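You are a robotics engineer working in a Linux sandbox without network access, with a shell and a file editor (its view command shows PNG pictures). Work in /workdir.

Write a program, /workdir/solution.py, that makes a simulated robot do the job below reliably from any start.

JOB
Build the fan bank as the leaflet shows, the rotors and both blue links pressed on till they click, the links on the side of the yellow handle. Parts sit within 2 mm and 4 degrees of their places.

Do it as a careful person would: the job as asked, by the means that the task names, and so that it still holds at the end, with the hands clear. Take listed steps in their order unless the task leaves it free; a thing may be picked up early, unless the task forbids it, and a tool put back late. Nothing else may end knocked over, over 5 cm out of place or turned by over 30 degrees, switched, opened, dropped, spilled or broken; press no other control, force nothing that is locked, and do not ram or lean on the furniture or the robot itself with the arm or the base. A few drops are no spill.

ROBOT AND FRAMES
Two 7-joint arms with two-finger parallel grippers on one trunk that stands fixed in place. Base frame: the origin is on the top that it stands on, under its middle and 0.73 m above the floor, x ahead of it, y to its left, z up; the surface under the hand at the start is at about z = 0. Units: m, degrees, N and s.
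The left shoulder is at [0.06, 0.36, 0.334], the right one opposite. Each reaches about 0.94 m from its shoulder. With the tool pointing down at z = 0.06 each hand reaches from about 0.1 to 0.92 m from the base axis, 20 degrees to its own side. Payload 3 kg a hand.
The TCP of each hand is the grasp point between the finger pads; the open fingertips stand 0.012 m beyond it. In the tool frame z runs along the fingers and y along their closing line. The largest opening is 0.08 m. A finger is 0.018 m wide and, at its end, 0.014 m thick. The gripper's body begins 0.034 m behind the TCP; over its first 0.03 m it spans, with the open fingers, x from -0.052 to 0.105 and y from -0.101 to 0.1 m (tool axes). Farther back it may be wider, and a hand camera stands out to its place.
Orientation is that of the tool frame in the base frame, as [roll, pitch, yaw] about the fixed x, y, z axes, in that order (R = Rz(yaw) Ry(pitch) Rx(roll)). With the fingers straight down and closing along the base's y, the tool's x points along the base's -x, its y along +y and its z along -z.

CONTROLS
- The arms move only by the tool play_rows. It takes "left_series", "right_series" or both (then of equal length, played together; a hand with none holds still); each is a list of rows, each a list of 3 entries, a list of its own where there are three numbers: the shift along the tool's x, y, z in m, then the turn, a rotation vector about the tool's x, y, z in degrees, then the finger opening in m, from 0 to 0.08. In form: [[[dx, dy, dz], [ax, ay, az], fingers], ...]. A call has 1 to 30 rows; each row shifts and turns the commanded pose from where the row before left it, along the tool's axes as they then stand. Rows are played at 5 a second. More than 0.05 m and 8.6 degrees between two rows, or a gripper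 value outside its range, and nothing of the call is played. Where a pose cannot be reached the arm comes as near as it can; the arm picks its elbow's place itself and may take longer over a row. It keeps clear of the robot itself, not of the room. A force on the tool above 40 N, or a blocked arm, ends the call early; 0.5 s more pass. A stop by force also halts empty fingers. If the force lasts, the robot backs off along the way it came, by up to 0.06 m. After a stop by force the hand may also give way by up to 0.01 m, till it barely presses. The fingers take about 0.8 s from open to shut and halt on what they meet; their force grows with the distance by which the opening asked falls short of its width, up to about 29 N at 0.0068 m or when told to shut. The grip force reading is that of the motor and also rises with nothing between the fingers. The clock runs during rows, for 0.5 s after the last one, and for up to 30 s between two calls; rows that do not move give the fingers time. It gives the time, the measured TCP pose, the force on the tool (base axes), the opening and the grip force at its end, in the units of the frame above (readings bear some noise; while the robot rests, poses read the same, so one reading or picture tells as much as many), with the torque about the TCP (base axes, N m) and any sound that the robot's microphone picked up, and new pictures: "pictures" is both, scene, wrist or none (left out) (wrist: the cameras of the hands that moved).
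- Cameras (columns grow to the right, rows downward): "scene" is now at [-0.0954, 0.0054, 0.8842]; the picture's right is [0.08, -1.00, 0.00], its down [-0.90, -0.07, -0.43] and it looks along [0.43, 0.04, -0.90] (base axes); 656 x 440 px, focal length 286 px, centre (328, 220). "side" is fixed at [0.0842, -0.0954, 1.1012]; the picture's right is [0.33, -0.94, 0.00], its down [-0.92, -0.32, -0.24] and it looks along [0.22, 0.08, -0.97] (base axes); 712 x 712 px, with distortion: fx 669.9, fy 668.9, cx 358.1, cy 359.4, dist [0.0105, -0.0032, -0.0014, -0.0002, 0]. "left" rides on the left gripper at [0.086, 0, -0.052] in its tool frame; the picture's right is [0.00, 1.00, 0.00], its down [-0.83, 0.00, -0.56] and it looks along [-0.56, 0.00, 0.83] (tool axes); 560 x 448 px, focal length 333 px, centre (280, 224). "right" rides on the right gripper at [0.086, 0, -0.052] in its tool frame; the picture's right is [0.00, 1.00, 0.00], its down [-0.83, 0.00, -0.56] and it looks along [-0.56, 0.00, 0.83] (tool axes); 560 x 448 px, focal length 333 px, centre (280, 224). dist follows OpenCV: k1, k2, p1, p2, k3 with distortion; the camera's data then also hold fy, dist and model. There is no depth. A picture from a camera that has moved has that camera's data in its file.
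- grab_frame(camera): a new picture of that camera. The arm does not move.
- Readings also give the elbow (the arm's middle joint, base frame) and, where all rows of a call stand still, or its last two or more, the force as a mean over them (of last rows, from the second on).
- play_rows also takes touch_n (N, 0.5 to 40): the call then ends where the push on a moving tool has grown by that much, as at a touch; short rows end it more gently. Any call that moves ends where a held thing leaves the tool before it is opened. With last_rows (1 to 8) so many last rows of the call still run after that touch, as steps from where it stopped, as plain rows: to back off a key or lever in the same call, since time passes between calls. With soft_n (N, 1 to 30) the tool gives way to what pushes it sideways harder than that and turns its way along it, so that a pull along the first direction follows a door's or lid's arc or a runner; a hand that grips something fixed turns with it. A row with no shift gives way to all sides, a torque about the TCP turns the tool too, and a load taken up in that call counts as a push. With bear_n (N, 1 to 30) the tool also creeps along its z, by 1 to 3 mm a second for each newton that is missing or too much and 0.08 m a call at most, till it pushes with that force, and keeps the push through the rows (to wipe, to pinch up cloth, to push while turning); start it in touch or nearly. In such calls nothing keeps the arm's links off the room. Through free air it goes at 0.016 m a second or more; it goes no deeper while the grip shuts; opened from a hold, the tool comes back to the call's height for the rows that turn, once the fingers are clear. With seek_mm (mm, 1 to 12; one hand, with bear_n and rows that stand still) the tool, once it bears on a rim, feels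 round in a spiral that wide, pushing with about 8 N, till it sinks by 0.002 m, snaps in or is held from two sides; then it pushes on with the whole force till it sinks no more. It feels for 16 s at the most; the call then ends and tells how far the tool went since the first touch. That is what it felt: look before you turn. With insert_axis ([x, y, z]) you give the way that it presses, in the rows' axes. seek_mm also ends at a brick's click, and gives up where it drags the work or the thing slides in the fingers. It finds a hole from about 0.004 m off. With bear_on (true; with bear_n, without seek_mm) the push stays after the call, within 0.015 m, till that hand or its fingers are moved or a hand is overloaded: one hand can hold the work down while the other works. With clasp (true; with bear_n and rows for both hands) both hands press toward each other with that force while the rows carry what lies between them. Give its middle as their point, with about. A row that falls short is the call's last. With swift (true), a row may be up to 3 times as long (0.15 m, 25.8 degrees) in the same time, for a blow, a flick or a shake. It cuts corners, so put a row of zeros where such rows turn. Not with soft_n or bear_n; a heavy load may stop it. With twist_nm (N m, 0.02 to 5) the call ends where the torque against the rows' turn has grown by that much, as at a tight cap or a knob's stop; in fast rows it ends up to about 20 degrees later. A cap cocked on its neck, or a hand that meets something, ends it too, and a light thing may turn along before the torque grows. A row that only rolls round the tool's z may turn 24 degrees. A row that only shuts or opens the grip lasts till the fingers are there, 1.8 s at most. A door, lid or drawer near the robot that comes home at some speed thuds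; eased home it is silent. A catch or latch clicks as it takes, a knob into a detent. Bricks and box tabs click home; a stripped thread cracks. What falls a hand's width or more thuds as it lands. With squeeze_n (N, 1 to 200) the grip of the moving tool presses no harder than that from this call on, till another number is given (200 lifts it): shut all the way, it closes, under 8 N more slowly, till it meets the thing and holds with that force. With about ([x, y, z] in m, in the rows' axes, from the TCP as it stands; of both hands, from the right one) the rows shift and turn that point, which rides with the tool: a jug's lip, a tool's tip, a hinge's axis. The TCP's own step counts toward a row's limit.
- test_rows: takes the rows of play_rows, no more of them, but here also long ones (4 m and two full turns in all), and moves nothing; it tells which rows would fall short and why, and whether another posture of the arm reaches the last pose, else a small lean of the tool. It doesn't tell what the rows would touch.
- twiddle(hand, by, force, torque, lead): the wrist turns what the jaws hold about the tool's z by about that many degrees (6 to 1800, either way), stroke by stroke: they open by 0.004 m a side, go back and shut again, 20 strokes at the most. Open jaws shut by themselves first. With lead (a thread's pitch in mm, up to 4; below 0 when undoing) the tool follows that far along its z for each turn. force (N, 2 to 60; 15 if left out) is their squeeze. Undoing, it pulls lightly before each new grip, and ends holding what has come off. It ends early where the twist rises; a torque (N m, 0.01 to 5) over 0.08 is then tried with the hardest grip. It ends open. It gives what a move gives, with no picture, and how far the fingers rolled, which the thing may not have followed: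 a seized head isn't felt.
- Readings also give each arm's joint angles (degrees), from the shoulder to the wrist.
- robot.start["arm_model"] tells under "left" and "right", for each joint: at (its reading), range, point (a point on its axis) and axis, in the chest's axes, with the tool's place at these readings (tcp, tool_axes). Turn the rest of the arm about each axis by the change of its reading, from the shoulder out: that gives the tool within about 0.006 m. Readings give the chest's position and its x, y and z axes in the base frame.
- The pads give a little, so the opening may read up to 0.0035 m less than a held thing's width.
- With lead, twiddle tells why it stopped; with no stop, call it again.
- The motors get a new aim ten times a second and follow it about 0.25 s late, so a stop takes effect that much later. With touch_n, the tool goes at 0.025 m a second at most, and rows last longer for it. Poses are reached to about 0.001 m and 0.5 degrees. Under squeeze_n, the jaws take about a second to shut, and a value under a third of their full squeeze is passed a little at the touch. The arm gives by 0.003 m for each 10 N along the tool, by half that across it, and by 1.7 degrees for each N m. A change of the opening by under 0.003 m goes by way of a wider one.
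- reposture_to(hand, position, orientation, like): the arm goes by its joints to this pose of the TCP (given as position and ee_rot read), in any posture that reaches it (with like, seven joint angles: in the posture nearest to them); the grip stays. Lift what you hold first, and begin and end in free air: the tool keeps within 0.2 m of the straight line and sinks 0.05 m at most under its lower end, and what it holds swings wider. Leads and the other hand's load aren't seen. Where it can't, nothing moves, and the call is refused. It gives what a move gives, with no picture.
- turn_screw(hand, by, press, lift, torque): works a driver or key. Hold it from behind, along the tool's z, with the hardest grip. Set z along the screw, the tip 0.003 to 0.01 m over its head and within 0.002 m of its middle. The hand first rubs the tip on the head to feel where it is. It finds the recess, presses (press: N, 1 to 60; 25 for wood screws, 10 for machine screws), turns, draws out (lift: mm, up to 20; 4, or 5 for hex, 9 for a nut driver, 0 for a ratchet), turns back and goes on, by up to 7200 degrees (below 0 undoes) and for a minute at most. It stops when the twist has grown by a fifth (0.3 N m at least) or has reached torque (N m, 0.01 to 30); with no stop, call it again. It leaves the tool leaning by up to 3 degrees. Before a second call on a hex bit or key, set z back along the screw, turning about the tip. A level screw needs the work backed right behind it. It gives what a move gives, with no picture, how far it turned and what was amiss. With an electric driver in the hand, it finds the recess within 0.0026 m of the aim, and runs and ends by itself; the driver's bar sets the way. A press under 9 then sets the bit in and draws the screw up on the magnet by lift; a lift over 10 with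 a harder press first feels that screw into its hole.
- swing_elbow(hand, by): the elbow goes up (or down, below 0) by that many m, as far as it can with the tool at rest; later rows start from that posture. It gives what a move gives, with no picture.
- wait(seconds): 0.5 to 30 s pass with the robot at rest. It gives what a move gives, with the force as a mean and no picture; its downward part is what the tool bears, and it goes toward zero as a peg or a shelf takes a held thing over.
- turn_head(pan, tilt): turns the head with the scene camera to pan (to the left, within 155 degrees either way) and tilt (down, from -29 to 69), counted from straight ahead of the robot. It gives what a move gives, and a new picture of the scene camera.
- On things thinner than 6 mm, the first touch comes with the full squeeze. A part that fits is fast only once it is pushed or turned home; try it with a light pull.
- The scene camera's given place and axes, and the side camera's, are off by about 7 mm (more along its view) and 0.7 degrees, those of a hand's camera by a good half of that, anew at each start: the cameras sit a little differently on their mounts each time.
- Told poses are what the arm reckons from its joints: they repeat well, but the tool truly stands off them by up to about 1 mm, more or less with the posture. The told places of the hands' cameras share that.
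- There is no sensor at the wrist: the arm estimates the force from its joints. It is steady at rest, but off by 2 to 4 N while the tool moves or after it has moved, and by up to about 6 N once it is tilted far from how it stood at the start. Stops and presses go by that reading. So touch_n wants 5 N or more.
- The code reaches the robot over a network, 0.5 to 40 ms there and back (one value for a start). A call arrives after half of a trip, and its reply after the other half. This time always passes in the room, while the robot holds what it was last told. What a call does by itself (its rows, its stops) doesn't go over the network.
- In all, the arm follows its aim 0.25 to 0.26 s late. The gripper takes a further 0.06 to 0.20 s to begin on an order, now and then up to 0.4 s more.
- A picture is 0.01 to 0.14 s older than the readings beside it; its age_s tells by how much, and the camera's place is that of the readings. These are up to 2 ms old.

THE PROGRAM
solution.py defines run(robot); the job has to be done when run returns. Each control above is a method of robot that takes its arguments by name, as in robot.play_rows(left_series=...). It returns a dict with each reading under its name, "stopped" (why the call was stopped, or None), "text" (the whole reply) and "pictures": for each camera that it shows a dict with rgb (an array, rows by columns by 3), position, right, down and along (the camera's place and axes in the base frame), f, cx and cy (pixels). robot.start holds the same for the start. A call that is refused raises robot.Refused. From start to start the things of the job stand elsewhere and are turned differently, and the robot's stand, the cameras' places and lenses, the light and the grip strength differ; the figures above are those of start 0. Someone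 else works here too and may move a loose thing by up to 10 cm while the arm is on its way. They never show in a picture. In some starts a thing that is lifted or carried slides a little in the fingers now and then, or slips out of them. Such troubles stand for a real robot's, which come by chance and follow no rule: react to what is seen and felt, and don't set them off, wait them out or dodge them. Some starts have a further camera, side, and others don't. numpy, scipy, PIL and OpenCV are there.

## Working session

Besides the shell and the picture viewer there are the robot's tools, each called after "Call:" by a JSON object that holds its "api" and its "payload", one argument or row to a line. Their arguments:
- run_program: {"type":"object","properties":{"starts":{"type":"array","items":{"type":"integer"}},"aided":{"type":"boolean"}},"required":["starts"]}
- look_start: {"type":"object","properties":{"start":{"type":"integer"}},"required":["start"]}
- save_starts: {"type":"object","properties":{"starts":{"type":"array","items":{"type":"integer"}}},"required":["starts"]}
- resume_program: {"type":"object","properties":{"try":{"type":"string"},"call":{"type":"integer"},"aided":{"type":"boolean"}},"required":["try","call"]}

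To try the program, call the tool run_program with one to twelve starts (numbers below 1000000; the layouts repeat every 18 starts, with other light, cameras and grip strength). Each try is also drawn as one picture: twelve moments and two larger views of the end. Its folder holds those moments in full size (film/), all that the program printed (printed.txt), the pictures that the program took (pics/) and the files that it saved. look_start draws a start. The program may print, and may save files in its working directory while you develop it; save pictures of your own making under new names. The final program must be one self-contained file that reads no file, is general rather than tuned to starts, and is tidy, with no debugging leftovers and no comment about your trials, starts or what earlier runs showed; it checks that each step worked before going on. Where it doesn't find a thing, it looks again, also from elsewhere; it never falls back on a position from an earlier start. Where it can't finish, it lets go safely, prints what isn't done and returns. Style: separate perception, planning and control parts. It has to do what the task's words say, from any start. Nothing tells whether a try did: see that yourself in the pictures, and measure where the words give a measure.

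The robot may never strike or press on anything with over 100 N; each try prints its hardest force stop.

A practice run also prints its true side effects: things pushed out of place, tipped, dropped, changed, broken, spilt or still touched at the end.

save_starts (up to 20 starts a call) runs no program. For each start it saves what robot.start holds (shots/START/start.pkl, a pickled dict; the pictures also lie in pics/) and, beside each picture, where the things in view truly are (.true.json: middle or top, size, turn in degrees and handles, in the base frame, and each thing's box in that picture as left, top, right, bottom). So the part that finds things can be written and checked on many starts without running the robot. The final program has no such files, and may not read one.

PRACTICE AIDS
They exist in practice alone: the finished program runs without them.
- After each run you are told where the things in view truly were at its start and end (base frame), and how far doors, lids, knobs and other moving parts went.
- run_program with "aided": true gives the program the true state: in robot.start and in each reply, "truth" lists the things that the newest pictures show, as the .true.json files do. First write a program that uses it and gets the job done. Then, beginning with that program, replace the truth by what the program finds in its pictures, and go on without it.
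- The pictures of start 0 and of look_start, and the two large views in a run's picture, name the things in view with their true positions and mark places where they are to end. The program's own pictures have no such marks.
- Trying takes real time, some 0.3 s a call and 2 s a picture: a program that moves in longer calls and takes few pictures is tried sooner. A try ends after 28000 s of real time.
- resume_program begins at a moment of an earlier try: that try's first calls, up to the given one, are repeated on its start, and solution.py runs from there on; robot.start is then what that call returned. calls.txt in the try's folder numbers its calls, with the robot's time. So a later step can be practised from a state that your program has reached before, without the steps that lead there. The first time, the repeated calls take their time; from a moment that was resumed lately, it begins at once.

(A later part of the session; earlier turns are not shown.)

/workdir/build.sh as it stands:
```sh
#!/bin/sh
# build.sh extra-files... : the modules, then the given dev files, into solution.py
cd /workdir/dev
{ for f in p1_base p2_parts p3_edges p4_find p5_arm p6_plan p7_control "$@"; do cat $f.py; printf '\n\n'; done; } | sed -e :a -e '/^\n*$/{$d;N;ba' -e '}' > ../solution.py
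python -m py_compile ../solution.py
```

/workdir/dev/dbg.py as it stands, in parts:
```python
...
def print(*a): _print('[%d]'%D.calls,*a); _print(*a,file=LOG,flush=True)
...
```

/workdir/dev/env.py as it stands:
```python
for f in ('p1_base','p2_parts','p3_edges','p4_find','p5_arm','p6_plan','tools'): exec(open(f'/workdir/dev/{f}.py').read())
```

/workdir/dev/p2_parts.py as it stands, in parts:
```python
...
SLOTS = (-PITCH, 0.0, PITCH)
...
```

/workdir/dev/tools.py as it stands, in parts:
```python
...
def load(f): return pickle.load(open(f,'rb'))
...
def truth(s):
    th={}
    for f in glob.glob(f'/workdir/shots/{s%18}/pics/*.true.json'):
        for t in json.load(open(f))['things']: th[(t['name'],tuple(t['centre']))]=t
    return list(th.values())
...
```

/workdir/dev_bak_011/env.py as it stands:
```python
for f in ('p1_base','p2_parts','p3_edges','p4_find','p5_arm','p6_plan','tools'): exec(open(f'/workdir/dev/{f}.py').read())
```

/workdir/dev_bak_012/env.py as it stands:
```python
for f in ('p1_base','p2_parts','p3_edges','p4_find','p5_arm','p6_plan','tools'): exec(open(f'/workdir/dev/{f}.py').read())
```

```bash
cd /workdir && ./build.sh p8_job dbg; grep "calib\|carrier\|pressed\|measure housing.* 4[67]\.\|hold" runs/014_start118/log.txt | cut -c1-170 | sed -n 1,40p; tail -32 runs/014_start118/log.txt | grep "measure\|FIND" | cut -c1-170
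```

```text
[28 33s] calib 5 mount [ 0.4 -0.3 -1.3] [-0.3  0.  -0.2] carrier [250. -65.  19.] [ 0.  -0.  -0.1]
[55 67s] calib 5 mount [3.2 1.3 1.5] [-0.1  0.  -0.1] carrier [250.  -64.7  19. ] [-0. -0.  0.]
[82 119s]   v16 hold d[ 0.1  0.  -0.1] [ 0.  0. -0.] 0.96
[85 121s]   v17 hold d[ 0.2 -0.  -0.1] [ 0.  0. -0.] 0.84
[85 121s]   v17 carrier d[ 0.1 -0.1  0.4] [-0.  0. -0.] 0.88
[91 126s]   v18 hold d[ 0.2 -0.  -0. ] [ 0.  0. -0.] 0.94
[91 126s]   v18 carrier d[-0.2  0.  -0.1] [ 0. -0. -0.] 0.63
[97 134s]     pressed dust filter left -0.7 d[ 1.1 -1.  -0.7] [-0.2  0.2  0. ]
[100 137s]   v19 carrier d[ 0.  -0.1 -0.1] [ 0.1 -0.1  0. ] 0.89
[115 157s]   v22 hold d[-0.2 -0.2  0.2] [0. 0. 0.] 0.97
[119 160s]   v23 hold d[-0.  -0.   0.1] [-0.   0.1  0. ] 0.97
[119 160s]   v23 carrier d[-0.3 -0.3  0.3] [0. 0. 0.] 0.97
[125 166s]   v24 hold d[ 0.  0. -0.] [0.  0.1 0. ] 0.98
[125 166s]   v24 carrier d[ 0.1  0.2 -0. ] [ 0. -0.  0.] 0.95
[131 173s]     pressed housing left -0.4 d[ 0.4 -0.2 -0.4] [ 0.  -0.2  0. ]
[134 176s]   v25 carrier d[ 0.  -0.2  0.1] [0.1 0.2 0. ] 0.84
[134 176s]   v25 measure housing [ 250.  -159.2   46.9] [ 0.1  0.1 -0.2] d[ 0.  -0.  -0.1] [-0.1 -0.2 -0.2] 0.87   TRUE [ 250. -159.   35.] y-90.0 t0
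[151 193s]   v28 hold d[ 0.1 -0.2  0.2] [-0.1 -0.1  0.1] 0.97
[154 196s]   v29 hold d[ 0.  0. -0.] [-0.  0. -0.] 0.97
[154 196s]   v29 carrier d[-0.1 -0.1  0.3] [ 0.   0.  -0.1] 0.89
[160 201s]   v30 hold d[-0.  0. -0.] [0.1 0.  0. ] 0.97
[160 201s]   v30 carrier d[ 0.3  0.3 -0.1] [ 0.  -0.   0.1] 0.94
[166 209s]     pressed housing left -0.6 d[-0.1  0.1 -0.6] [ 0.  -0.1  0. ]
[169 212s]   v31 carrier d[-0.  -0.2 -0.4] [-0.1 -0.2  0.1] 0.86
[169 212s]   v31 measure housing [249.6 -64.8  46.8] [ 0.2 -0.   0.1] d[-0.   0.   0.1] [ 0.2  0.1 -0. ] 0.90   TRUE [250. -65.  35.] y0.0 t0
[190 239s]   v34 hold d[-0.2 -0.1  0.3] [-0.2 -0.2 -0.1] 0.88
[194 243s]   v35 hold d[0.  0.  0.1] [ 0.   0.1 -0. ] 0.94
[194 243s]   v35 carrier d[ 0.1 -0.4 -0.5] [ 0.2  0.1 -0.1] 0.78
[200 248s]   v36 hold d[ 0.  -0.1 -0. ] [ 0.   0.1 -0. ] 0.97
[200 248s]   v36 carrier d[ 0.  -0.2 -0.2] [-0.   0.  -0.1] 0.74
[206 256s]     pressed housing left -0.1 d[-0.1  0.3 -0.1] [-0.2  0.   0.2]
[209 259s]   v37 carrier d[0.  0.3 0. ] [0.  0.2 0.1] 0.73
[209 259s]   v37 measure housing [250.1  29.   46.8] [-0.1  0.4  0.1] d[-0.1  0.   0.3] [-0.2  0.   0.2] 0.77   TRUE [250.  29.  35.] y90.0 t0
[232 286s]   v40 hold d[-0.2 -0.3 -0.2] [-0.1  0.1  0. ] 0.87
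[236 290s]   v41 hold d[-0.  -0.1  0. ] [-0.1 -0.1  0. ] 0.91
[236 290s]   v41 carrier d[-0.2  0.1 -0.6] [-0.4 -0.7  0.4] 0.70
[242 294s]   v42 hold d[-0. -0.  0.] [-0.1  0.1  0. ] 0.94
[242 294s]   v42 carrier d[-0.1 -0.3 -0.3] [-0.1  0.   0.1] 0.64
[248 303s]     pressed rotor left 0.3 d[-0.   0.3  0.3] [ 0.3  0.3 -0.2]
[251 306s]   v43 carrier d[0.3 0.6 0.7] [ 0.4  0.3 -0.2] 0.80
[487 571s]   v80 measure link [207.8 -18.2  46.9] [ 0. -0. 91.] d[ 0.3  0.1 -0. ] [-0.1 -0.2  0.6] 0.81   TRUE [208. -18.  50.] y-89.0 t0
[491 575s]   v81 FIND carrier d[-1.2 -0.2  0.3] [-0.  -0.2  0.1] 0.77
[491 575s]   v81 measure housing [ 249.  -159.2   47.5] [ 0.1  0.  -0.1] d[ 0.  -0.2  0.1] [ 0.1  0.2 -0.4] 0.77   TRUE [ 250. -159.   35.] y-90.0 t0
[491 575s]   v81 measure housing [248.8 -65.   46.4] [-0.  -0.   0.4] d[ 0.2 -0.  -0.9] [0.  0.2 0.1] 0.82   TRUE [249. -65.  35.] y1.0 t0
[491 575s]   v81 measure housing [247.8  29.5  46.7] [0.  0.  0.2] d[-0.3  0.4 -0.5] [ 0.1  0.2 -0.1] 0.76   TRUE [248.  29.  35.] y90.0 t0
[491 575s]   v81 measure rotor [ 249.  -159.4   45.6] [ 0.  -0.   0.3] d[ 0.  -0.5 -0.8] [ 0.   0.2 -0. ] 0.92   TRUE [ 250. -159.   36.] y-60.0 t0
[491 575s]   v81 measure rotor [248.7 -64.9  45.9] [ 0.  -0.   0.3] d[ 0.2  0.  -0.3] [ 0.   0.2 -0. ] 0.90   TRUE [249. -65.  36.] y1.0 t0
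[491 575s]   v81 measure rotor [247.9  29.   46.6] [0.  0.  0.3] d[-0.2 -0.1  0.4] [ 0.   0.2 -0. ] 0.92   TRUE [248.  29.  36.] y-59.0 t0
[491 575s]   v81 measure link [ 206.5 -112.5   46.8] [ 3.2  0.6 90. ] d[-1.  -0.4 -0.3] [-0.5  3.5 -0.3] 0.78   TRUE [ 208. -112.   50.] y90.0 t0
[491 575s]   v81 measure link [207.  -18.4  47. ] [ 0.   0.  91.5] d[-0.  -0.2 -0.1] [0.  0.2 1.2] 0.63   TRUE [208. -18.  50.] y-89.0 t0
```

```bash
cd /workdir && cat > dev/t_acc.py <<'E'
exec(open('/workdir/dev/env.py').read())
for d in sorted(sum((glob.glob('/workdir/runs/%s_*'%a) for a in sys.argv[1:]),[])):
    R=os.path.basename(d); fs=sorted(glob.glob(d+'/v*.pkl'))
    if not fs: continue
    st=int(R.split('start')[1]); B=np.array([t for t in truth(st) if 'board' in t['name']][0]['centre'])
    T=load(fs[-1])['truth'] or []; line=R
    for nm,x0,ys in (('filter',-66,[0]),('housing',-60,SLOTS),('link',-101.25,(-47,47))):
        line+=' %s:'%nm[0]
        for t in sorted((t for t in T if nm in t['name']),key=lambda t:t['centre'][1]):
            c=(np.array(t['centre'])-B)*1000; y=min(ys,key=lambda y:abs(y-c[1])); line+=' (%+.0f,%+.0f)'%(c[0]-x0,c[1]-y)
    print(line)
print(T[:2])
E
python dev/t_acc.py 011 012 013 014
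```

```text
011_start1 f: (+1,+1) h: (+1,+0) (+1,+0) (+0,+0) l: (+0,+0) (+0,+0)
011_start2 f: (+1,+0) h: (+0,+1) (+0,+1) (+0,+1) l: (+0,+0) (+0,+0)
011_start3 f: (+7,+0) h: (-6,+135) (+176,+200) (+14,+351) l: (+233,-245) (+245,-202)
011_start4 f: (+0,+0) h: (+0,+0) (+0,+0) (-1,+0) l: (-1,+0) (-1,+0)
011_start5 f: (+1,+1) h: (+0,+0) (+0,+0) (+0,+0) l: (-1,+0) (+0,+0)
011_start6 f: (-1,+1) h: (-2,+0) (-1,+0) (-1,+0) l: (-1,+1) (-1,+1)
012_start3 f: (+0,-1) h: (+1,+0) (+1,+0) (+0,+0) l: (+0,+0) (+0,+0)
012_start7 f: (+0,+0) h: (-1,+1) (-1,+1) (+0,+0) l: (-1,+1) (+0,+1)
012_start8 f: (+1,+1) h: (+0,+0) (+1,+0) (+0,+1) l: (+0,+0) (+0,+0)
012_start9 f: (+1,+0) h: (+0,+0) (+0,+0) (-1,-1) l: (+0,+0) (+0,+0)
013_start10 f: (+0,-1) h: (+0,-1) (+1,+0) (+0,-1) l: (+0,+0) (+0,+0)
013_start11 f: (+0,+0) h: (-1,+1) (-1,+1) (+0,+1) l: (-1,+1) (-1,+1)
013_start12 f: (+0,+0) h: (+0,+0) (+0,+0) (+0,+1) l: (+0,-0) (+0,+0)
013_start13 f: (+0,+0) h: (+0,+0) (+1,+0) (+0,-0) l: (+0,-0) (+0,+0)
013_start14 f: (+1,+0) h: (+1,-1) (+1,-1) (+0,-1) l: (+0,+0) (+0,+0)
013_start15 f: (-1,+0) h: (+1,+0) (+1,+0) (+0,+1) l: (+0,+0) (+0,+0)
013_start16 f: (+1,+1) h: (+0,+1) (+0,+0) (+1,+1) l: (+0,+0) (+0,+0)
013_start17 f: (+0,+0) h: (+0,+0) (+0,+0) (-1,+0) l: (+0,+0) (-1,+0)
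014_start108 f: (+0,+1) h: (-1,+1) (+0,+1) (+0,+1) l: (-1,+1) (-1,+1)
014_start109 f: (+1,+0) h: (+0,+0) (+0,+0) (+0,+0) l: (+0,+0) (+0,+0)
014_start110 f: (-1,+0) h: (+0,+1) (+0,+1) (+0,+1) l: (+0,+1) (+0,+1)
014_start111 f: (+0,+0) h: (-1,+1) (+0,+0) (-1,+1) l: (-1,+0) (-1,+0)
014_start112 f: (+0,-1) h: (+1,+1) (+0,+0) (+0,+0) l: (+0,+0) (+0,+0)
014_start113 f: (+1,+0) h: (+0,+1) (+0,+1) (+1,+1) l: (+0,+1) (+0,+1)
014_start114 f: (+0,+0) h: (+0,+0) (-1,+0) (+0,+0) l: (-1,+0) (-1,+0)
014_start115 f: (-1,-1) h: (+0,+0) (+0,+0) (-1,+0) l: (+0,+0) (-1,+0)
014_start116 f: (+0,+1) h: (+1,+0) (+0,+1) (+0,+1) l: (+0,+0) (+0,+0)
014_start117 f: (+0,+1) h: (-1,+1) (+0,+1) (+0,+1) l: (+0,+1) (+0,+1)
014_start118 f: (+0,-1) h: (+0,+0) (-1,+0) (-2,+0) l: (-1,+0) (-1,+0)
014_start119 f: (+0,+1) h: (+0,+0) (+0,+0) (+0,+0) l: (+395,-99) (+0,+0)
[{'name': 'dust filter', 'centre': [0.294, -0.014, 0.028], 'size': [0.288, 0.108, 0.018], 'yaw': -90.0, 'tilt': 0, 'foot_top_z': [0.019, 0.037]}, {'name': 'fan housing', 'centre': [0.3, -0.109, 0.035], 'size': [0.092, 0.092, 0.025], 'yaw': -180.0, 'tilt': 0, 'foot_top_z': [0.022, 0.047]}]
```

```bash
cd /workdir && cat build.sh && wc -l dev/*.py && ls runs | tail -20
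```

```text
#!/bin/sh
# build.sh extra-files... : the modules, then the given dev files, into solution.py
cd /workdir/dev
{ for f in p1_base p2_parts p3_edges p4_find p5_arm p6_plan p7_control "$@"; do cat $f.py; printf '\n\n'; done; } | sed -e :a -e '/^\n*$/{$d;N;ba' -e '}' > ../solution.py
python -m py_compile ../solution.py
    94 dev/base.py
    57 dev/dbg.py
    35 dev/e1.py
    28 dev/e2.py
    42 dev/e3.py
    44 dev/e4.py
    50 dev/e5.py
    44 dev/e6.py
    44 dev/e7.py
    16 dev/e8.py
     1 dev/env.py
    21 dev/geo.py
    81 dev/kin.py
    13 dev/mont.py
   178 dev/p1_base.py
   163 dev/p2_parts.py
   242 dev/p3_edges.py
   325 dev/p4_find.py
   117 dev/p5_arm.py
   367 dev/p6_plan.py
   175 dev/p7_control.py
   386 dev/p8_job.py
    12 dev/t_acc.py
    15 dev/t_balls.py
    62 dev/t_cal.py
    24 dev/t_car.py
    30 dev/t_col.py
    60 dev/t_dim.py
    43 dev/t_dim2.py
    24 dev/t_dim3.py
    20 dev/t_f1.py
    21 dev/t_f2.py
    32 dev/t_hold.py
    16 dev/t_kin.py
    12 dev/t_lay.py
    16 dev/t_leaf.py
    19 dev/t_m.py
    20 dev/t_mast.py
    34 dev/t_plan.py
    18 dev/t_reg.py
    17 dev/t_slip.py
    10 dev/t_stand.py
    15 dev/t_x.py
    14 dev/t_x2.py
    33 dev/tools.py
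  3090 total
013_start11
013_start12
013_start13
013_start14
013_start15
013_start16
013_start17
014_start108
014_start109
014_start110
014_start111
014_start112
014_start113
014_start114
014_start115
014_start116
014_start117
014_start118
014_start119
015_start119
```

```bash
cd /workdir && cat dev/p1_base.py dev/p2_parts.py
```

```text
import contextlib
import copy
import itertools

import cv2
import numpy as np
from scipy import ndimage
from scipy.spatial import ConvexHull
from scipy.spatial.transform import Rotation

MM = 0.001
X, Y, Z = np.eye(3)


# ======================================================================================
# Geometry
# ======================================================================================

def unit(v):
    v = np.asarray(v, float)
    return v / np.maximum(np.linalg.norm(v, axis=-1, keepdims=True), 1e-12)


def dot(a, b):
    return np.sum(a * b, -1)


def apply(R, v):
    return np.einsum("...ij,...j->...i", R, v)


def spin(axis, angle):
    """Rotation matrices about a unit axis, for one angle or an array of angles in radians."""
    x, y, z = axis
    K = np.array([[0, -z, y], [z, 0, -x], [-y, x, 0]])
    a = np.asarray(angle, float)[..., None, None]
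    return np.eye(3) + np.sin(a) * K + (1 - np.cos(a)) * (K @ K)


def turn(axis, degrees):
    return spin(axis, np.radians(degrees))


def wrap(degrees, period=360.0):
    return (degrees + period / 2) % period - period / 2


def heading(v):
    return np.degrees(np.arctan2(v[1], v[0]))


def angle_between(u, v):
    return np.degrees(np.arccos(np.clip(unit(u) @ unit(v), -1, 1)))


class Pose:
    """A rigid placement: position p and rotation matrix R."""

    def __init__(self, p=(0, 0, 0), R=None):
        self.p = np.array(p, float)
        self.R = np.eye(3) if R is None else np.array(R, float)

    def __matmul__(self, other):
        return Pose(self.p + self.R @ other.p, self.R @ other.R)

    def __call__(self, points):
        return np.asarray(points, float) @ self.R.T + self.p

    def inv(self):
        return Pose(-self.R.T @ self.p, self.R.T)

    def shifted(self, by):
        return Pose(self.p + by, self.R)

    def raised(self, by):
        return self.shifted(by * Z)

    def nudged(self, step):
        """Shifted by step[:3] and turned about its own origin by the rotation vector step[3:]."""
        return Pose(self.p + step[:3], Rotation.from_rotvec(step[3:]).as_matrix() @ self.R)

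    def step_to(self, other):
        return np.r_[other.p - self.p, Rotation.from_matrix(other.R @ self.R.T).as_rotvec()]

    def gap_to(self, other):
        """Distance in m and angle in degrees to another pose."""
        step = self.step_to(other)
        return np.linalg.norm(step[:3]), np.degrees(np.linalg.norm(step[3:]))

    @property
    def yaw(self):
        return heading(self.R[:, 0])

    @property
    def tilt(self):
        return angle_between(self.R[:, 2], Z)


def level(p, yaw=0.0):
    return Pose(p, turn(Z, yaw))


def flattened(pose, z):
    return level((*pose.p[:2], z), pose.yaw)


def corners(xs, ys, zs):
    """Corners of a box whose bounds are given in mm."""
    return np.array(list(itertools.product(xs, ys, zs)), float) * MM


def bevelled(box, bevel):
    """Corners of a box whose edges are cut back by so many mm."""
    outer = np.array(box.bounds, float)
    inner = outer + [bevel, -bevel]
    return np.vstack([corners(*np.where(axis[:, None], outer, inner)) for axis in np.eye(3)])


def circle(radius, z, at=(0, 0), n=24):
    """Points of a level circle whose measures are given in mm."""
    a = np.arange(n) * 2 * np.pi / n
    return np.c_[at[0] + radius * np.cos(a), at[1] + radius * np.sin(a), np.full(n, z)] * MM


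def lathe(profile, at=(0, 0), n=24):
    """Vertices of an upright solid of revolution; the profile lists (radius, z) in mm."""
    return np.vstack([circle(radius, z, at, n) for radius, z in profile])


class Solid:
    """A convex body, kept as its bounding planes."""

    def __init__(self, vertices):
        self.vertices = np.asarray(vertices, float)
        planes = np.unique(ConvexHull(self.vertices).equations.round(7), axis=0)
        self.normals, self.offsets = planes[:, :3], planes[:, 3]

    def distance(self, points):
        """A lower bound of each point's distance, below zero inside."""
        return (points @ self.normals.T + self.offsets).max(-1)

    def hides(self, eye, points, margin):
        """Whether the sight line from the eye to each point passes through the body, grown by the margin."""
        start = self.normals @ eye + self.offsets - margin
        rate = (points - eye) @ self.normals.T
        t = -start / np.where(np.abs(rate) < 1e-12, 1e-12, rate)
        enter = np.where(rate < 0, t, -np.inf).max(1)
        leave = np.where(rate >= 0, t, np.inf).min(1)
        return (enter < leave) & (enter < 1) & (leave > 0)


class Box:
    """A box with bounds in mm along the axes of a pose, grown all round by a radius in mm."""

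    def __init__(self, xs, ys, zs, radius=0.0, pose=Pose()):
        self.bounds, self.radius, self.pose = (xs, ys, zs), radius, pose

    def at(self, pose):
        return Box(*self.bounds, self.radius, pose @ self.pose)

    def corners(self):
        return self.pose(corners(*self.bounds))


class Obstacles:
    """A set of boxes that tells how far points are from the nearest of them."""

    def __init__(self, boxes):
        bounds = np.array([box.bounds for box in boxes], float) * MM
        self.axes = np.concatenate([box.pose.R for box in boxes], 1)
        self.middles = np.array([box.pose.p @ box.pose.R for box in boxes]) + bounds.mean(2)
        self.halves = np.ptp(bounds, axis=2) / 2
        self.radii = np.array([box.radius for box in boxes]) * MM

    def distance(self, points):
        beyond = np.abs((points @ self.axes).reshape(*points.shape[:-1], -1, 3) - self.middles) - self.halves
        outside = np.sqrt((np.maximum(beyond, 0) ** 2).sum(-1))
        return (outside + np.minimum(beyond.max(-1), 0) - self.radii).min(-1)
# ======================================================================================
# The kit and the bench. Measures are in mm, in each thing's own frame.
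# ======================================================================================

PITCH = 94.0                     # from one fan to the next
HOLE = 41.25                     # from a fan's middle to its corner holes, along x and y
SLOTS = (-PITCH, 0.0, PITCH)
HOLES = [(x, y) for x in (-HOLE, HOLE) for y in (-HOLE, HOLE)]
PINS = [(x, slot + y) for slot in SLOTS for x, y in HOLES]

# The board's frame lies in the middle of its top, with x away from the robot.
BOARD_TOP = 14.0
BOARD = Box((-150, 150), (-410, 410), (-BOARD_TOP, 0))
RAILS = [Box((28, 150), (y - 6, y + 6), (0, 9)) for y in (-85, 85)]
STANDS = [level(np.array([105, y, 8]) * MM, 90) for y in (-195, -245)]
STAND = Box((-13, 13), (-8, 8), (-8, 0))
CARRIER_ON_BOARD = Pose(np.array([-60, 0, 5]) * MM)
LEAFLET_ON_BOARD = Pose(np.array([175, 0, -BOARD_TOP]) * MM)
TABLE = Box((-430, 390), (-620, 620), (-100, -BOARD_TOP))
WALLS = [Box((390, 900), (-2000, 2000), (-500, 2000)), Box((-2000, 2000), (-1200, -620), (-500, 2000))]

# The leaflet's frame lies in the middle of its front foot, from which it leans back.
LEAFLET = Box((0, 170), (-210, 210), (0, 305), pose=Pose(R=turn(Y, 30)))

# The carrier's frame lies on its plate in the middle of the pins, with x toward its lip.
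CARRIER = [Box((-62, 54), (-152, 152), (-5, 0)), Box((39, 54), (-152, 152), (0, 15)),
           Box((-43.3, -39), (-138, 138), (0, 14.5))]

FINGER_REACH = 12.0              # of the fingertips beyond the tool's point
FINGER_HALF = 9.0


def tool_turn(yaw, lean=0.0):
    """The tool pointing down, leant about its closing line (above 0 lifts the camera) and turned about z."""
    return turn(Z, yaw) @ turn(Y, lean) @ np.diag([-1.0, 1.0, -1.0])


def grip_at(x, y, floor, yaw, lean):
    """The tool over the point x, y of a part, with the lowest edge of its fingertips at the height floor."""
    depth = FINGER_REACH * np.cos(np.radians(lean)) + FINGER_HALF * abs(np.sin(np.radians(lean)))
    return Pose(np.array([x, y, floor + depth]) * MM, tool_turn(yaw, lean))


class Kind:
    """One kind of loose part.

    boxes is its bulk. The fingers meet it over the point grip, down to the height given third, where it is
    width wide, and come at it with that opening. grip_yaws are the tool's turns that hold it, and turns those
    about its own z that leave it the same. seats are its places on the carrier, the last entry mm of the way
    to them are guided by pins or a hub, and clicks tells whether it snaps in there.
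    """

    def __init__(self, name, boxes, grip, width, opening, grip_yaws, turns, seats, entry, clicks):
        self.name, self.boxes, self.grip, self.grip_yaws, self.turns = name, boxes, grip, grip_yaws, turns
        self.width, self.opening, self.entry, self.clicks = width * MM, opening * MM, entry * MM, clicks
        self.seats = [level(np.array(seat[:3]) * MM, seat[3]) for seat in seats]
        self.radius = 0.7 * np.linalg.norm(self.points()[:, :2], axis=1).max() / MM

    def points(self):
        return np.vstack([box.corners() for box in self.boxes])


ALL_ROUND = tuple(range(0, 360, 30))

# Its frame lies on the plate in the middle of the holes, with x away from the handle.
FILTER = Kind("dust filter", [Box((-48, 48), (-144, 144), (-3, 0)), Box((-60, -48), (-25, 25), (-3, 15))],
              grip=(-54, 0, 2.5), width=50, opening=64, grip_yaws=(0, 180), turns=(0,),
              seats=[(0, 0, 3, 0)], entry=14.5, clicks=False)

# Its frame lies in the middle of its top. It is held by the hub.
HOUSING = Kind("housing", [Box((-46, 46), (-46, 46), (-25, 0))],
               grip=(0, 0, -19.5), width=24, opening=37, grip_yaws=ALL_ROUND, turns=(0, 90, 180, 270),
               seats=[(0, slot, 28, 0) for slot in SLOTS], entry=11.5, clicks=False)

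# Its frame lies in the middle of its label.
ROTOR = Kind("rotor", [Box((-16, 16), (-16, 16), (-20, 0))]
             + [Box((-38, 38), (-17, 17), (-20, -8), pose=level((0, 0, 0), yaw)) for yaw in range(0, 180, 45)],
             grip=(0, 0, -6.8), width=32, opening=45, grip_yaws=ALL_ROUND, turns=ALL_ROUND,
             seats=[(0, slot, 27, 0) for slot in SLOTS], entry=21, clicks=True)

# Its frame lies between the roots of its pins, with x along their row and z away from their tips.
LINK_PIN = 5.75
LINK = Kind("link", [Box((-13, 13), (-4.5, 4.5), (0, 13)), Box((-7.4, 7.4), (-1.6, 1.6), (-7, 0))],
            grip=(0, 0, 2.5), width=26, opening=37, grip_yaws=(90, 270), turns=(0, 180),
            seats=[(-HOLE, y, 28, 90) for y in (-PITCH / 2, PITCH / 2)], entry=7, clicks=True)

KINDS = (FILTER, HOUSING, ROTOR, LINK)


class Part:
    """A part as last seen."""

    def __init__(self, kind, pose):
        self.kind, self.pose = kind, pose

    def boxes(self):
        return [box.at(self.pose) for box in self.kind.boxes]

    def is_like(self, other):
        """Whether both are sightings of the same part."""
        return self.kind is other.kind and self.pose.gap_to(other.pose)[0] < min(0.6 * self.kind.width, 0.02)

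    def shift_to(self, pose):
        """How far the part's body moves at most on going to a pose in which it would look as in this one."""
        points = self.kind.boxes[0].corners()
        turns = [heading(pose.R.T @ self.pose.R[:, 0])] if self.kind is ROTOR else self.kind.turns
        return min(np.linalg.norm(pose(level((0, 0, 0), yaw)(points)) - self.pose(points), axis=1).max()
                   for yaw in turns)


class Bench:
    """What is known of the bench: where its fixtures and the loose parts are, and which seats are filled."""

    def __init__(self, board, leaflet_on_board):
        self.leaflet_on_board = flattened(leaflet_on_board, -BOARD_TOP * MM)
        self.board = flattened(board, BOARD_TOP * MM)
        self.carrier = self.board @ CARRIER_ON_BOARD
        self.loose = []
        self.fitted = []             # the kind and the index of each filled seat

    def note_carrier(self, pose):
        self.carrier = flattened(pose, self.carrier.p[2])

    @property
    def leaflet(self):
        return self.board @ self.leaflet_on_board

    def seat(self, kind, index):
        return self.carrier @ kind.seats[index]

    def open_seats(self, kind):
        return [index for index in range(len(kind.seats)) if (kind, index) not in self.fitted]

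    def loose_of(self, kind):
        return [part for part in self.loose if part.kind is kind]

    def fitted_parts(self):
        return [Part(kind, self.seat(kind, index)) for kind, index in self.fitted]

    def large_things(self):
        return [box.at(self.board) for box in WALLS] + [LEAFLET.at(self.leaflet)]

    def fixtures(self):
        on_board = (TABLE, BOARD, *RAILS, *(STAND.at(stand) for stand in STANDS))
        return [box.at(self.board) for box in on_board] + [box.at(self.carrier) for box in CARRIER]

    def small_things(self, but=None, within=None):
        """All that lies on the table, but for one part and any round part whose middle is near a point."""
        boxes = self.fixtures()
        for part in self.loose + self.fitted_parts():
            around = (within is not None and part.kind in (HOUSING, ROTOR)
                      and np.linalg.norm((part.pose.p - within)[:2]) < 0.02)
            if part is not but and not around:
                boxes += part.boxes()
        return Obstacles(boxes)

    def floors_near(self, point, radius):
        """The heights of what a part with that radius in mm may rest on at this point."""
        things = Obstacles(self.fixtures() + [box for part in self.fitted_parts() for box in part.boxes()])
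        heights = np.arange(70) * MM
        probes = point * [1, 1, 0] + np.vstack([np.zeros(3), circle(radius, 0, n=8)])
        inside = things.distance(probes[:, None] + heights[:, None] * Z) < 0.5 * MM
        return np.unique((inside * heights).max(1))
```

```bash
cd /workdir && cat dev/p8_job.py
```

```text
# ======================================================================================
# Control: looking over the bench
# ======================================================================================

START_HEIGHT = 0.42
UNSEEN = Box((200, 1500), (-1500, 1500), (-500, 320))      # where things may stand before they have been seen
HEAD_TURNS = ((0, 62), (-20, 62), (20, 62), (0, 50))

# The tool's yaws and leans to choose from and the distance, for each look at the pins.
PIN_LOOKS = (((0,), (25,), 0.23), ((-60, -75, -90, -105), (0, 12), 0.2), ((150, 165, 180, 195, 210), (0, 12), 0.2),
             ((60, 75, 90, 105), (0, 12), 0.2), ((0,), (0,), 0.19),
             ((-30, -45), (12, 25), 0.21), ((30, 45), (12, 25), 0.21))

# Points in the board's frame over which the table is searched, in mm.
SEARCH_POINTS = ((80, -300), (-120, -300), (-30, 0), (-120, 300), (80, 300), (0, 480), (-270, 150), (-270, -150),
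                 (0, -480), (100, 0), (260, 350), (260, -350), (-280, 450), (-280, -450))


class Unfinished(Exception):
    """The job cannot go on."""


class Station:
    """Both arms at the bench: one works while the other is parked."""

    def __init__(self, robot):
        self.rig = Rig(robot)
        self.arms = left, right = Arm(self.rig, "left"), Arm(self.rig, "right")
        left.planner, right.planner = Planner(left.chain, right.chain), Planner(right.chain, left.chain)
        self.arm, self.bench = right, None

    def biases(self, change=0.3):
        return {arm: change * (arm is not self.arm) for arm in self.arms}

    def use(self, arm):
        if arm is not self.arm:
            self.arm.travel(PARKED)
            self.arm = arm
        return arm

    def prepare(self):
        """Find the bench, calibrate both hand cameras on the carrier's pins and find the parts."""
        for arm in self.arms:
            arm.glide(arm.pose.raised(START_HEIGHT - arm.height), stride=0.03)
        for arm, other in (self.arms, self.arms[::-1]):
            arm.planner.set_room([UNSEEN], other.joints)
            arm.travel(PARKED)
        self.find_bench()
        for arm, y in zip(self.arms[::-1], (-0.3, 0.3)):
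            self.calibrate(self.use(arm))
            self.look_over(self.bench.board((-0.02, y, 0)), 0.42)
        self.look_over(self.bench.board((0.02, 0, 0)), 0.38)

    def find_bench(self):
        for pan, tilt in HEAD_TURNS:
            self.bench = find_bench(View(self.rig.picture("scene")))
            if self.bench:
                return self.note_room()
            self.rig.call("turn_head", pan=pan, tilt=tilt)
        raise Unfinished("the work board and the leaflet are not to be seen")

    def note_room(self):
        for arm in self.arms:
            arm.planner.set_room(self.bench.large_things())

    def calibrate(self, arm):
        bench, sightings = self.bench, []
        for yaws, leans, distance in PIN_LOOKS:
            options = [(*arm.planner.outlook(bench.carrier((0, y, 0)), distance, arm.hand, arm.joints, yaws, leans), y)
                       for y in (0, -0.05, 0.05)]
            cost, q, _ = min(options, key=lambda option: option[0] + 3 * abs(option[2]))
            if cost < 1.3 and len(sightings) < 5:
                try:
                    arm.travel(q)
                except Trouble as trouble:
                    print(trouble)
                view = arm.look()
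                pose = find_pins(view, bench.carrier)
                sightings += [(view, pose)] if pose else []
        if len(sightings) < 2:
            raise Unfinished("the carrier's pins are not to be seen")
        correction, carrier = calibrate(sightings, bench.carrier)
        arm.mount = arm.mount @ correction
        bench.note_carrier(carrier)
        bench.board = bench.carrier @ CARRIER_ON_BOARD.inv()
        self.note_room()

    def view_of(self, point, distance, leans=(17, 34)):
        """A picture of the point from about that distance, by the arm that gets there best."""
        yaws = np.array(ALL_ROUND) + self.arm.planner.random.uniform(-15, 15)
        options = [(*arm.planner.outlook(point, distance, arm.hand, arm.joints, yaws, leans), arm, bias)
                   for arm, bias in self.biases(0.6).items()]
        _, q, arm, _ = min(options, key=lambda option: option[0] + option[3])
        if q is not None:
            try:
                self.use(arm).travel(q)
            except Trouble as trouble:
                print(trouble)
        return self.arm.look()

    def look_over(self, point, distance, kinds=KINDS, leans=(17, 34)):
        take_stock(self.view_of(point, distance, leans), self.bench, kinds)

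    def search(self, kind):
        """Look over the table, stretch by stretch, till a loose part of that kind turns up."""
        for distance, point in itertools.product((0.33, 0.24), SEARCH_POINTS):
            self.look_over(self.bench.board(np.array([*point, 0]) * MM), distance, [kind])
            if self.bench.loose_of(kind):
                return
        raise Unfinished(f"no loose {kind.name} is to be found")


# ======================================================================================
# Control: the job
# ======================================================================================

MOST_MOVES, MOST_TROUBLES = 50, 20
NEAR = 3.5 * MM                  # how far over first contact the last look is taken
WIDE_DOUBT, NARROW_DOUBT = spread(3, 1, 0.3, 0.7), spread(0.6, 0.4, 0.1, 0.2)

# For each look for the carrier: how far a loaded hand draws back toward its camera's side and rises, in m, and by
# how many degrees it leans to lift the camera.
STEPS_BACK = ((0.07, 0.02, 30), (0.1, 0.02, 0), (0.0, 0.12, 0), (0.1, 0.1, 20), (-0.08, 0.1, 0))

# The place along the carrier and the distance, in m, for each look at the fitted parts.
CHECK_LOOKS = ((0, 0.22), (-0.06, 0.17), (0.06, 0.17))


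class Job(Station):
    """Fits the parts in the leaflet's order, one move at a time."""

    def __init__(self, robot):
        super().__init__(robot)
        self.failed = []             # tool poses at which a grip did not work

    def work(self):
        self.prepare()
        troubles = 0
        for _ in range(MOST_MOVES):
            kind = next((kind for kind in KINDS if self.bench.open_seats(kind)), None)
            if kind is None and self.inspect():
                return
            try:
                if kind:
                    self.move(self.next_part(kind))
            except Trouble as trouble:
                print(trouble)
                troubles += 1
                if troubles == MOST_TROUBLES:
                    break
                self.recover(trouble.place)
        raise Unfinished("too many moves went wrong")

    def next_part(self, kind):
        """The loose part of that kind to go on with. A link is seen from near first, to tell how it lies."""
        bench = self.bench
        if not bench.loose_of(kind):
            self.search(kind)
        part = min(bench.loose_of(kind), key=lambda part: urgency(bench, part, self.arm.pose, self.failed))
        if kind is LINK:
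            self.look_over(part.pose.p, 0.15, [LINK], leans=(34, 25, 17))
            near = [link for link in bench.loose_of(LINK) if link.pose.gap_to(part.pose)[0] < 0.04]
            if not near:
                raise Trouble("the link is not where it was seen", part.pose.p)
            part = min(near, key=lambda link: link.pose.gap_to(part.pose)[0])
        return part

    def move(self, part):
        """Take a part and bring it to its goal or, failing that, back to where it lay."""
        plan = self.approach(part)
        self.take(part, plan.grip)
        if part.kind.clicks and is_started(self.bench, part):
            goal = min(plan.goals, key=lambda goal: goal.pose.gap_to(part.pose)[1])
            self.press(goal.pose @ plan.grip.tool, part.kind)
            return self.release(goal, plan.grip)
        back = [Goal("spot", part.pose, Pose(), 0.0)]
        for goals in (plan.goals, plan.goals, plan.goals, back, back):
            if goals is back:
                self.failed.append(part.pose @ plan.grip.tool)
            try:
                goal = self.put(goals, plan.grip)
            except Trouble as trouble:
                if self.arm.load is None:
                    raise
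                print(trouble)
            else:
                return self.release(goal, plan.grip)
        raise Trouble(f"the {part.kind.name} has nowhere to go")

    def approach(self, part):
        """Hover over a part, planning anew while it is found to lie otherwise than thought."""
        for _ in range(4):
            plan = plan_move(self.biases(), self.bench, part, self.failed)
            if plan.arm is None:
                self.failed.append(part.pose)
                raise Trouble(f"there is no way to take the {part.kind.name}", part.pose.p)
            arm = self.use(plan.arm)
            arm.set_fingers(plan.grip.opening)
            arm.travel(plan.posture)
            if self.remeasure(part, GOOD_SHARE) < 5 * MM:
                return plan
        raise Trouble(f"the {part.kind.name} does not keep its place")

    def remeasure(self, part, least):
        """Bring a part's pose up to date; tells by how much it has changed."""
        pose = measure(self.arm.look(), part, self.bench, least)
        if pose is None:
            self.bench.loose.remove(part)
            self.failed.append(self.arm.pose)
            raise Trouble(f"the {part.kind.name} is not where it was seen", part.pose.p)
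        change, part.pose = part.shift_to(pose), pose
        return change

    def take(self, part, grip):
        arm = self.arm
        low = part.pose @ grip.tool
        over = part.pose(part.kind.points())[:, 2].max() - low(finger_points(grip.opening))[:, 2].min() + NEAR
        arm.settle(arm.hand.hover(low))
        blocked = arm.sink(low.p[2] + over, stride=5 * MM) > 2 * MM
        if not blocked:
            if self.remeasure(part, WEAK_SHARE) > 5 * MM:
                raise Trouble(f"the {part.kind.name} has moved")
            low = part.pose @ grip.tool
            arm.settle(low.raised(over))
            blocked = arm.sink(low.p[2]) > 2 * MM
        if blocked or not arm.grasp(part, grip):
            self.failed.append(low)
            arm.set_fingers(grip.opening)
            raise Trouble(f"the fingers did not get hold of the {part.kind.name}")
        self.bench.loose.remove(part)

    def put(self, goals, grip):
        """Bring the load to the best of the goals and set it down there; gives that goal."""
        arm, load = self.arm, self.arm.load
        goal = self.carry(goals, grip)
        low = goal.pose @ load.pose.inv()
        arm.settle(arm.hand.hover(low))
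        if goal.place != "spot":
            over = goal.entry + NEAR
            if arm.sink(low.p[2] + over, stride=5 * MM) > 2 * MM:
                raise Trouble(f"something is in the way of the {load.kind.name}")
            self.sight(goal, NARROW_DOUBT)
            low = goal.pose @ load.pose.inv()
            arm.settle(low.raised(over))
        if goal.place == "seat":
            self.press(low, load.kind)
        elif arm.sink(low.p[2] - 5 * MM) > 8 * MM and goal.place == "stand":
            raise Trouble("the link did not go into the stand")
        return goal

    def carry(self, goals, grip):
        """Lift the load, choose a goal for it as it is held, hover over that goal and measure it."""
        arm, bench = self.arm, self.bench
        arm.rise()
        self.look_past_load()
        for goal in goals:
            if goal.place == "seat":
                goal.frame = bench.carrier
        held = Grip(arm.load.pose.inv(), grip.width, grip.opening, 0.0)
        _, goal, q = choose_goal(arm.planner, bench, arm.load, held, goals, arm.joints)
        if goal is None:
            raise Trouble(f"there is no way to set the {arm.load.kind.name} down")
        arm.travel(q)
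        if not self.sight(goal, WIDE_DOUBT) and goal.place == "seat":
            planned, goal.frame = goal.frame, self.seek_carrier()
            if planned.gap_to(goal.frame)[0] > 8 * MM:
                raise Trouble("the carrier has moved")
            arm.travel(q)
        return goal

    def look_past_load(self):
        """Measure how the load is held; gives the same picture, with the load as a thing in the way."""
        arm, load = self.arm, self.arm.load
        view = arm.look()
        hold = measure_hold(view.blocked_by(blockers_of(*self.bench.fitted_parts())), arm.pose, load)
        load.pose = hold or load.pose
        return view.blocked_by(blockers_of(Part(load.kind, arm.pose @ load.pose)))

    def sight(self, goal, doubt):
        """Measure the load and its goal in one picture; tells whether the goal was seen."""
        view, frame = self.look_past_load(), None
        if goal.place == "seat":
            frame = measure_carrier(view, self.bench.fitted, goal.frame, doubt)
            self.bench.note_carrier(frame or goal.frame)
        elif goal.place == "stand":
            frame = measure_stand(view, goal.frame, doubt)
        goal.frame = frame or goal.frame
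        return frame is not None

    def seek_carrier(self):
        """Draw the hand back till the carrier shows beside its load; gives the carrier's pose."""
        arm, bench, hover = self.arm, self.bench, self.arm.pose
        for back, up, lean in STEPS_BACK:
            tool = (hover @ Pose(R=turn(Y, lean))).shifted(back * unit(hover.R[:, 0] * [1, 1, 0]) + up * Z)
            _, q = arm.planner.perch(arm.hand.hover(tool), arm.hand, arm.joints)
            if q is not None:
                arm.travel(q)
                carrier = find_carrier(self.look_past_load(), bench.fitted, bench.carrier)
                if carrier:
                    bench.note_carrier(carrier)
                    return carrier
        raise Trouble("the carrier is not to be seen")

    def press(self, low, kind):
        """Push the load down to the tool pose low, harder each time, till it is home."""
        arm, clicks = self.arm, self.rig.clicks
        for force in (TOUCH, 14.0, 22.0):
            arm.sink(low.p[2] - 3 * MM - GIVE * force, force, stride=1.5 * MM)
            left = arm.height - low.p[2]
            if self.rig.clicks > clicks if kind.clicks else left < 1.5 * MM:
                return
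            if left > 0.6 * kind.entry:
                break
        if left > 1.0 * MM:
            raise Trouble(f"the {kind.name} stopped {left / MM:.0f} mm over its seat")

    def release(self, goal, grip):
        """Let the load go, rise and see whether it stays at its goal."""
        arm, bench = self.arm, self.bench
        part = Part(arm.load.kind, arm.pose @ arm.load.pose)
        key = part.kind, goal.index
        arm.let_go(grip.opening)
        arm.rise()
        if goal.place != "seat":
            bench.loose.append(part)
        elif is_seated(arm.look(), bench, *key, goal.frame) or not self.unconfirmed([key]):
            bench.fitted.append(key)
            bench.loose = [other for other in bench.loose if bench.open_seats(other.kind)]
        else:
            bench.loose.append(part)
            raise Trouble(f"the {part.kind.name} does not sit right", part.pose.p)

    def unconfirmed(self, keys):
        """Those of the seats in which no part is seen to sit, after looks from up to three places."""
        bench = self.bench
        for y, distance in CHECK_LOOKS:
            if keys:
                view = self.view_of(bench.carrier((0, y, 0.028)), distance, leans=(34, 17))
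                carrier = find_carrier(view, bench.fitted, bench.carrier) or bench.carrier
                bench.note_carrier(carrier)
                keys = [key for key in keys if not is_seated(view, bench, *key, carrier)]
        return keys

    def inspect(self):
        """See from above whether all is still in its seat; what is not counts as loose again."""
        bench = self.bench
        doubtful = self.unconfirmed([key for key in bench.fitted if key[0] is not FILTER])
        if doubtful:
            bench.fitted = [key for key in bench.fitted if key not in doubtful]
            self.look_over(bench.carrier.p, 0.3)
        return not doubtful

    def recover(self, place):
        """Empty the hand gently, lift it and look at the stretch of table where the trouble was."""
        place = self.arm.pose.p if place is None else place
        self.empty_hand()
        self.look_over(place * [1, 1, 0], 0.3)

    def empty_hand(self):
        arm = self.arm
        with contextlib.suppress(Trouble):
            if arm.load:
                arm.sink(0.0, stride=5 * MM)
        arm.let_go(min(arm.opening or arm.width + 0.01, 0.08))
        arm.rise()

    def finish(self):
        """Leave both hands empty and parked, and tell what is not done."""
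        if self.bench:
            self.empty_hand()
            with contextlib.suppress(Trouble):
                self.arm.travel(PARKED)
        for kind in KINDS:
            missing = len(self.bench.open_seats(kind) if self.bench else kind.seats)
            if missing:
                print(f"Not done: {missing} of {len(kind.seats)} {kind.name} not fitted.")


def run(robot):
    job = Job(robot)
    try:
        job.work()
        print("The fan bank is built.")
    except (Unfinished, Trouble) as reason:
        print(f"Stopping: {reason}.")
    job.finish()
```

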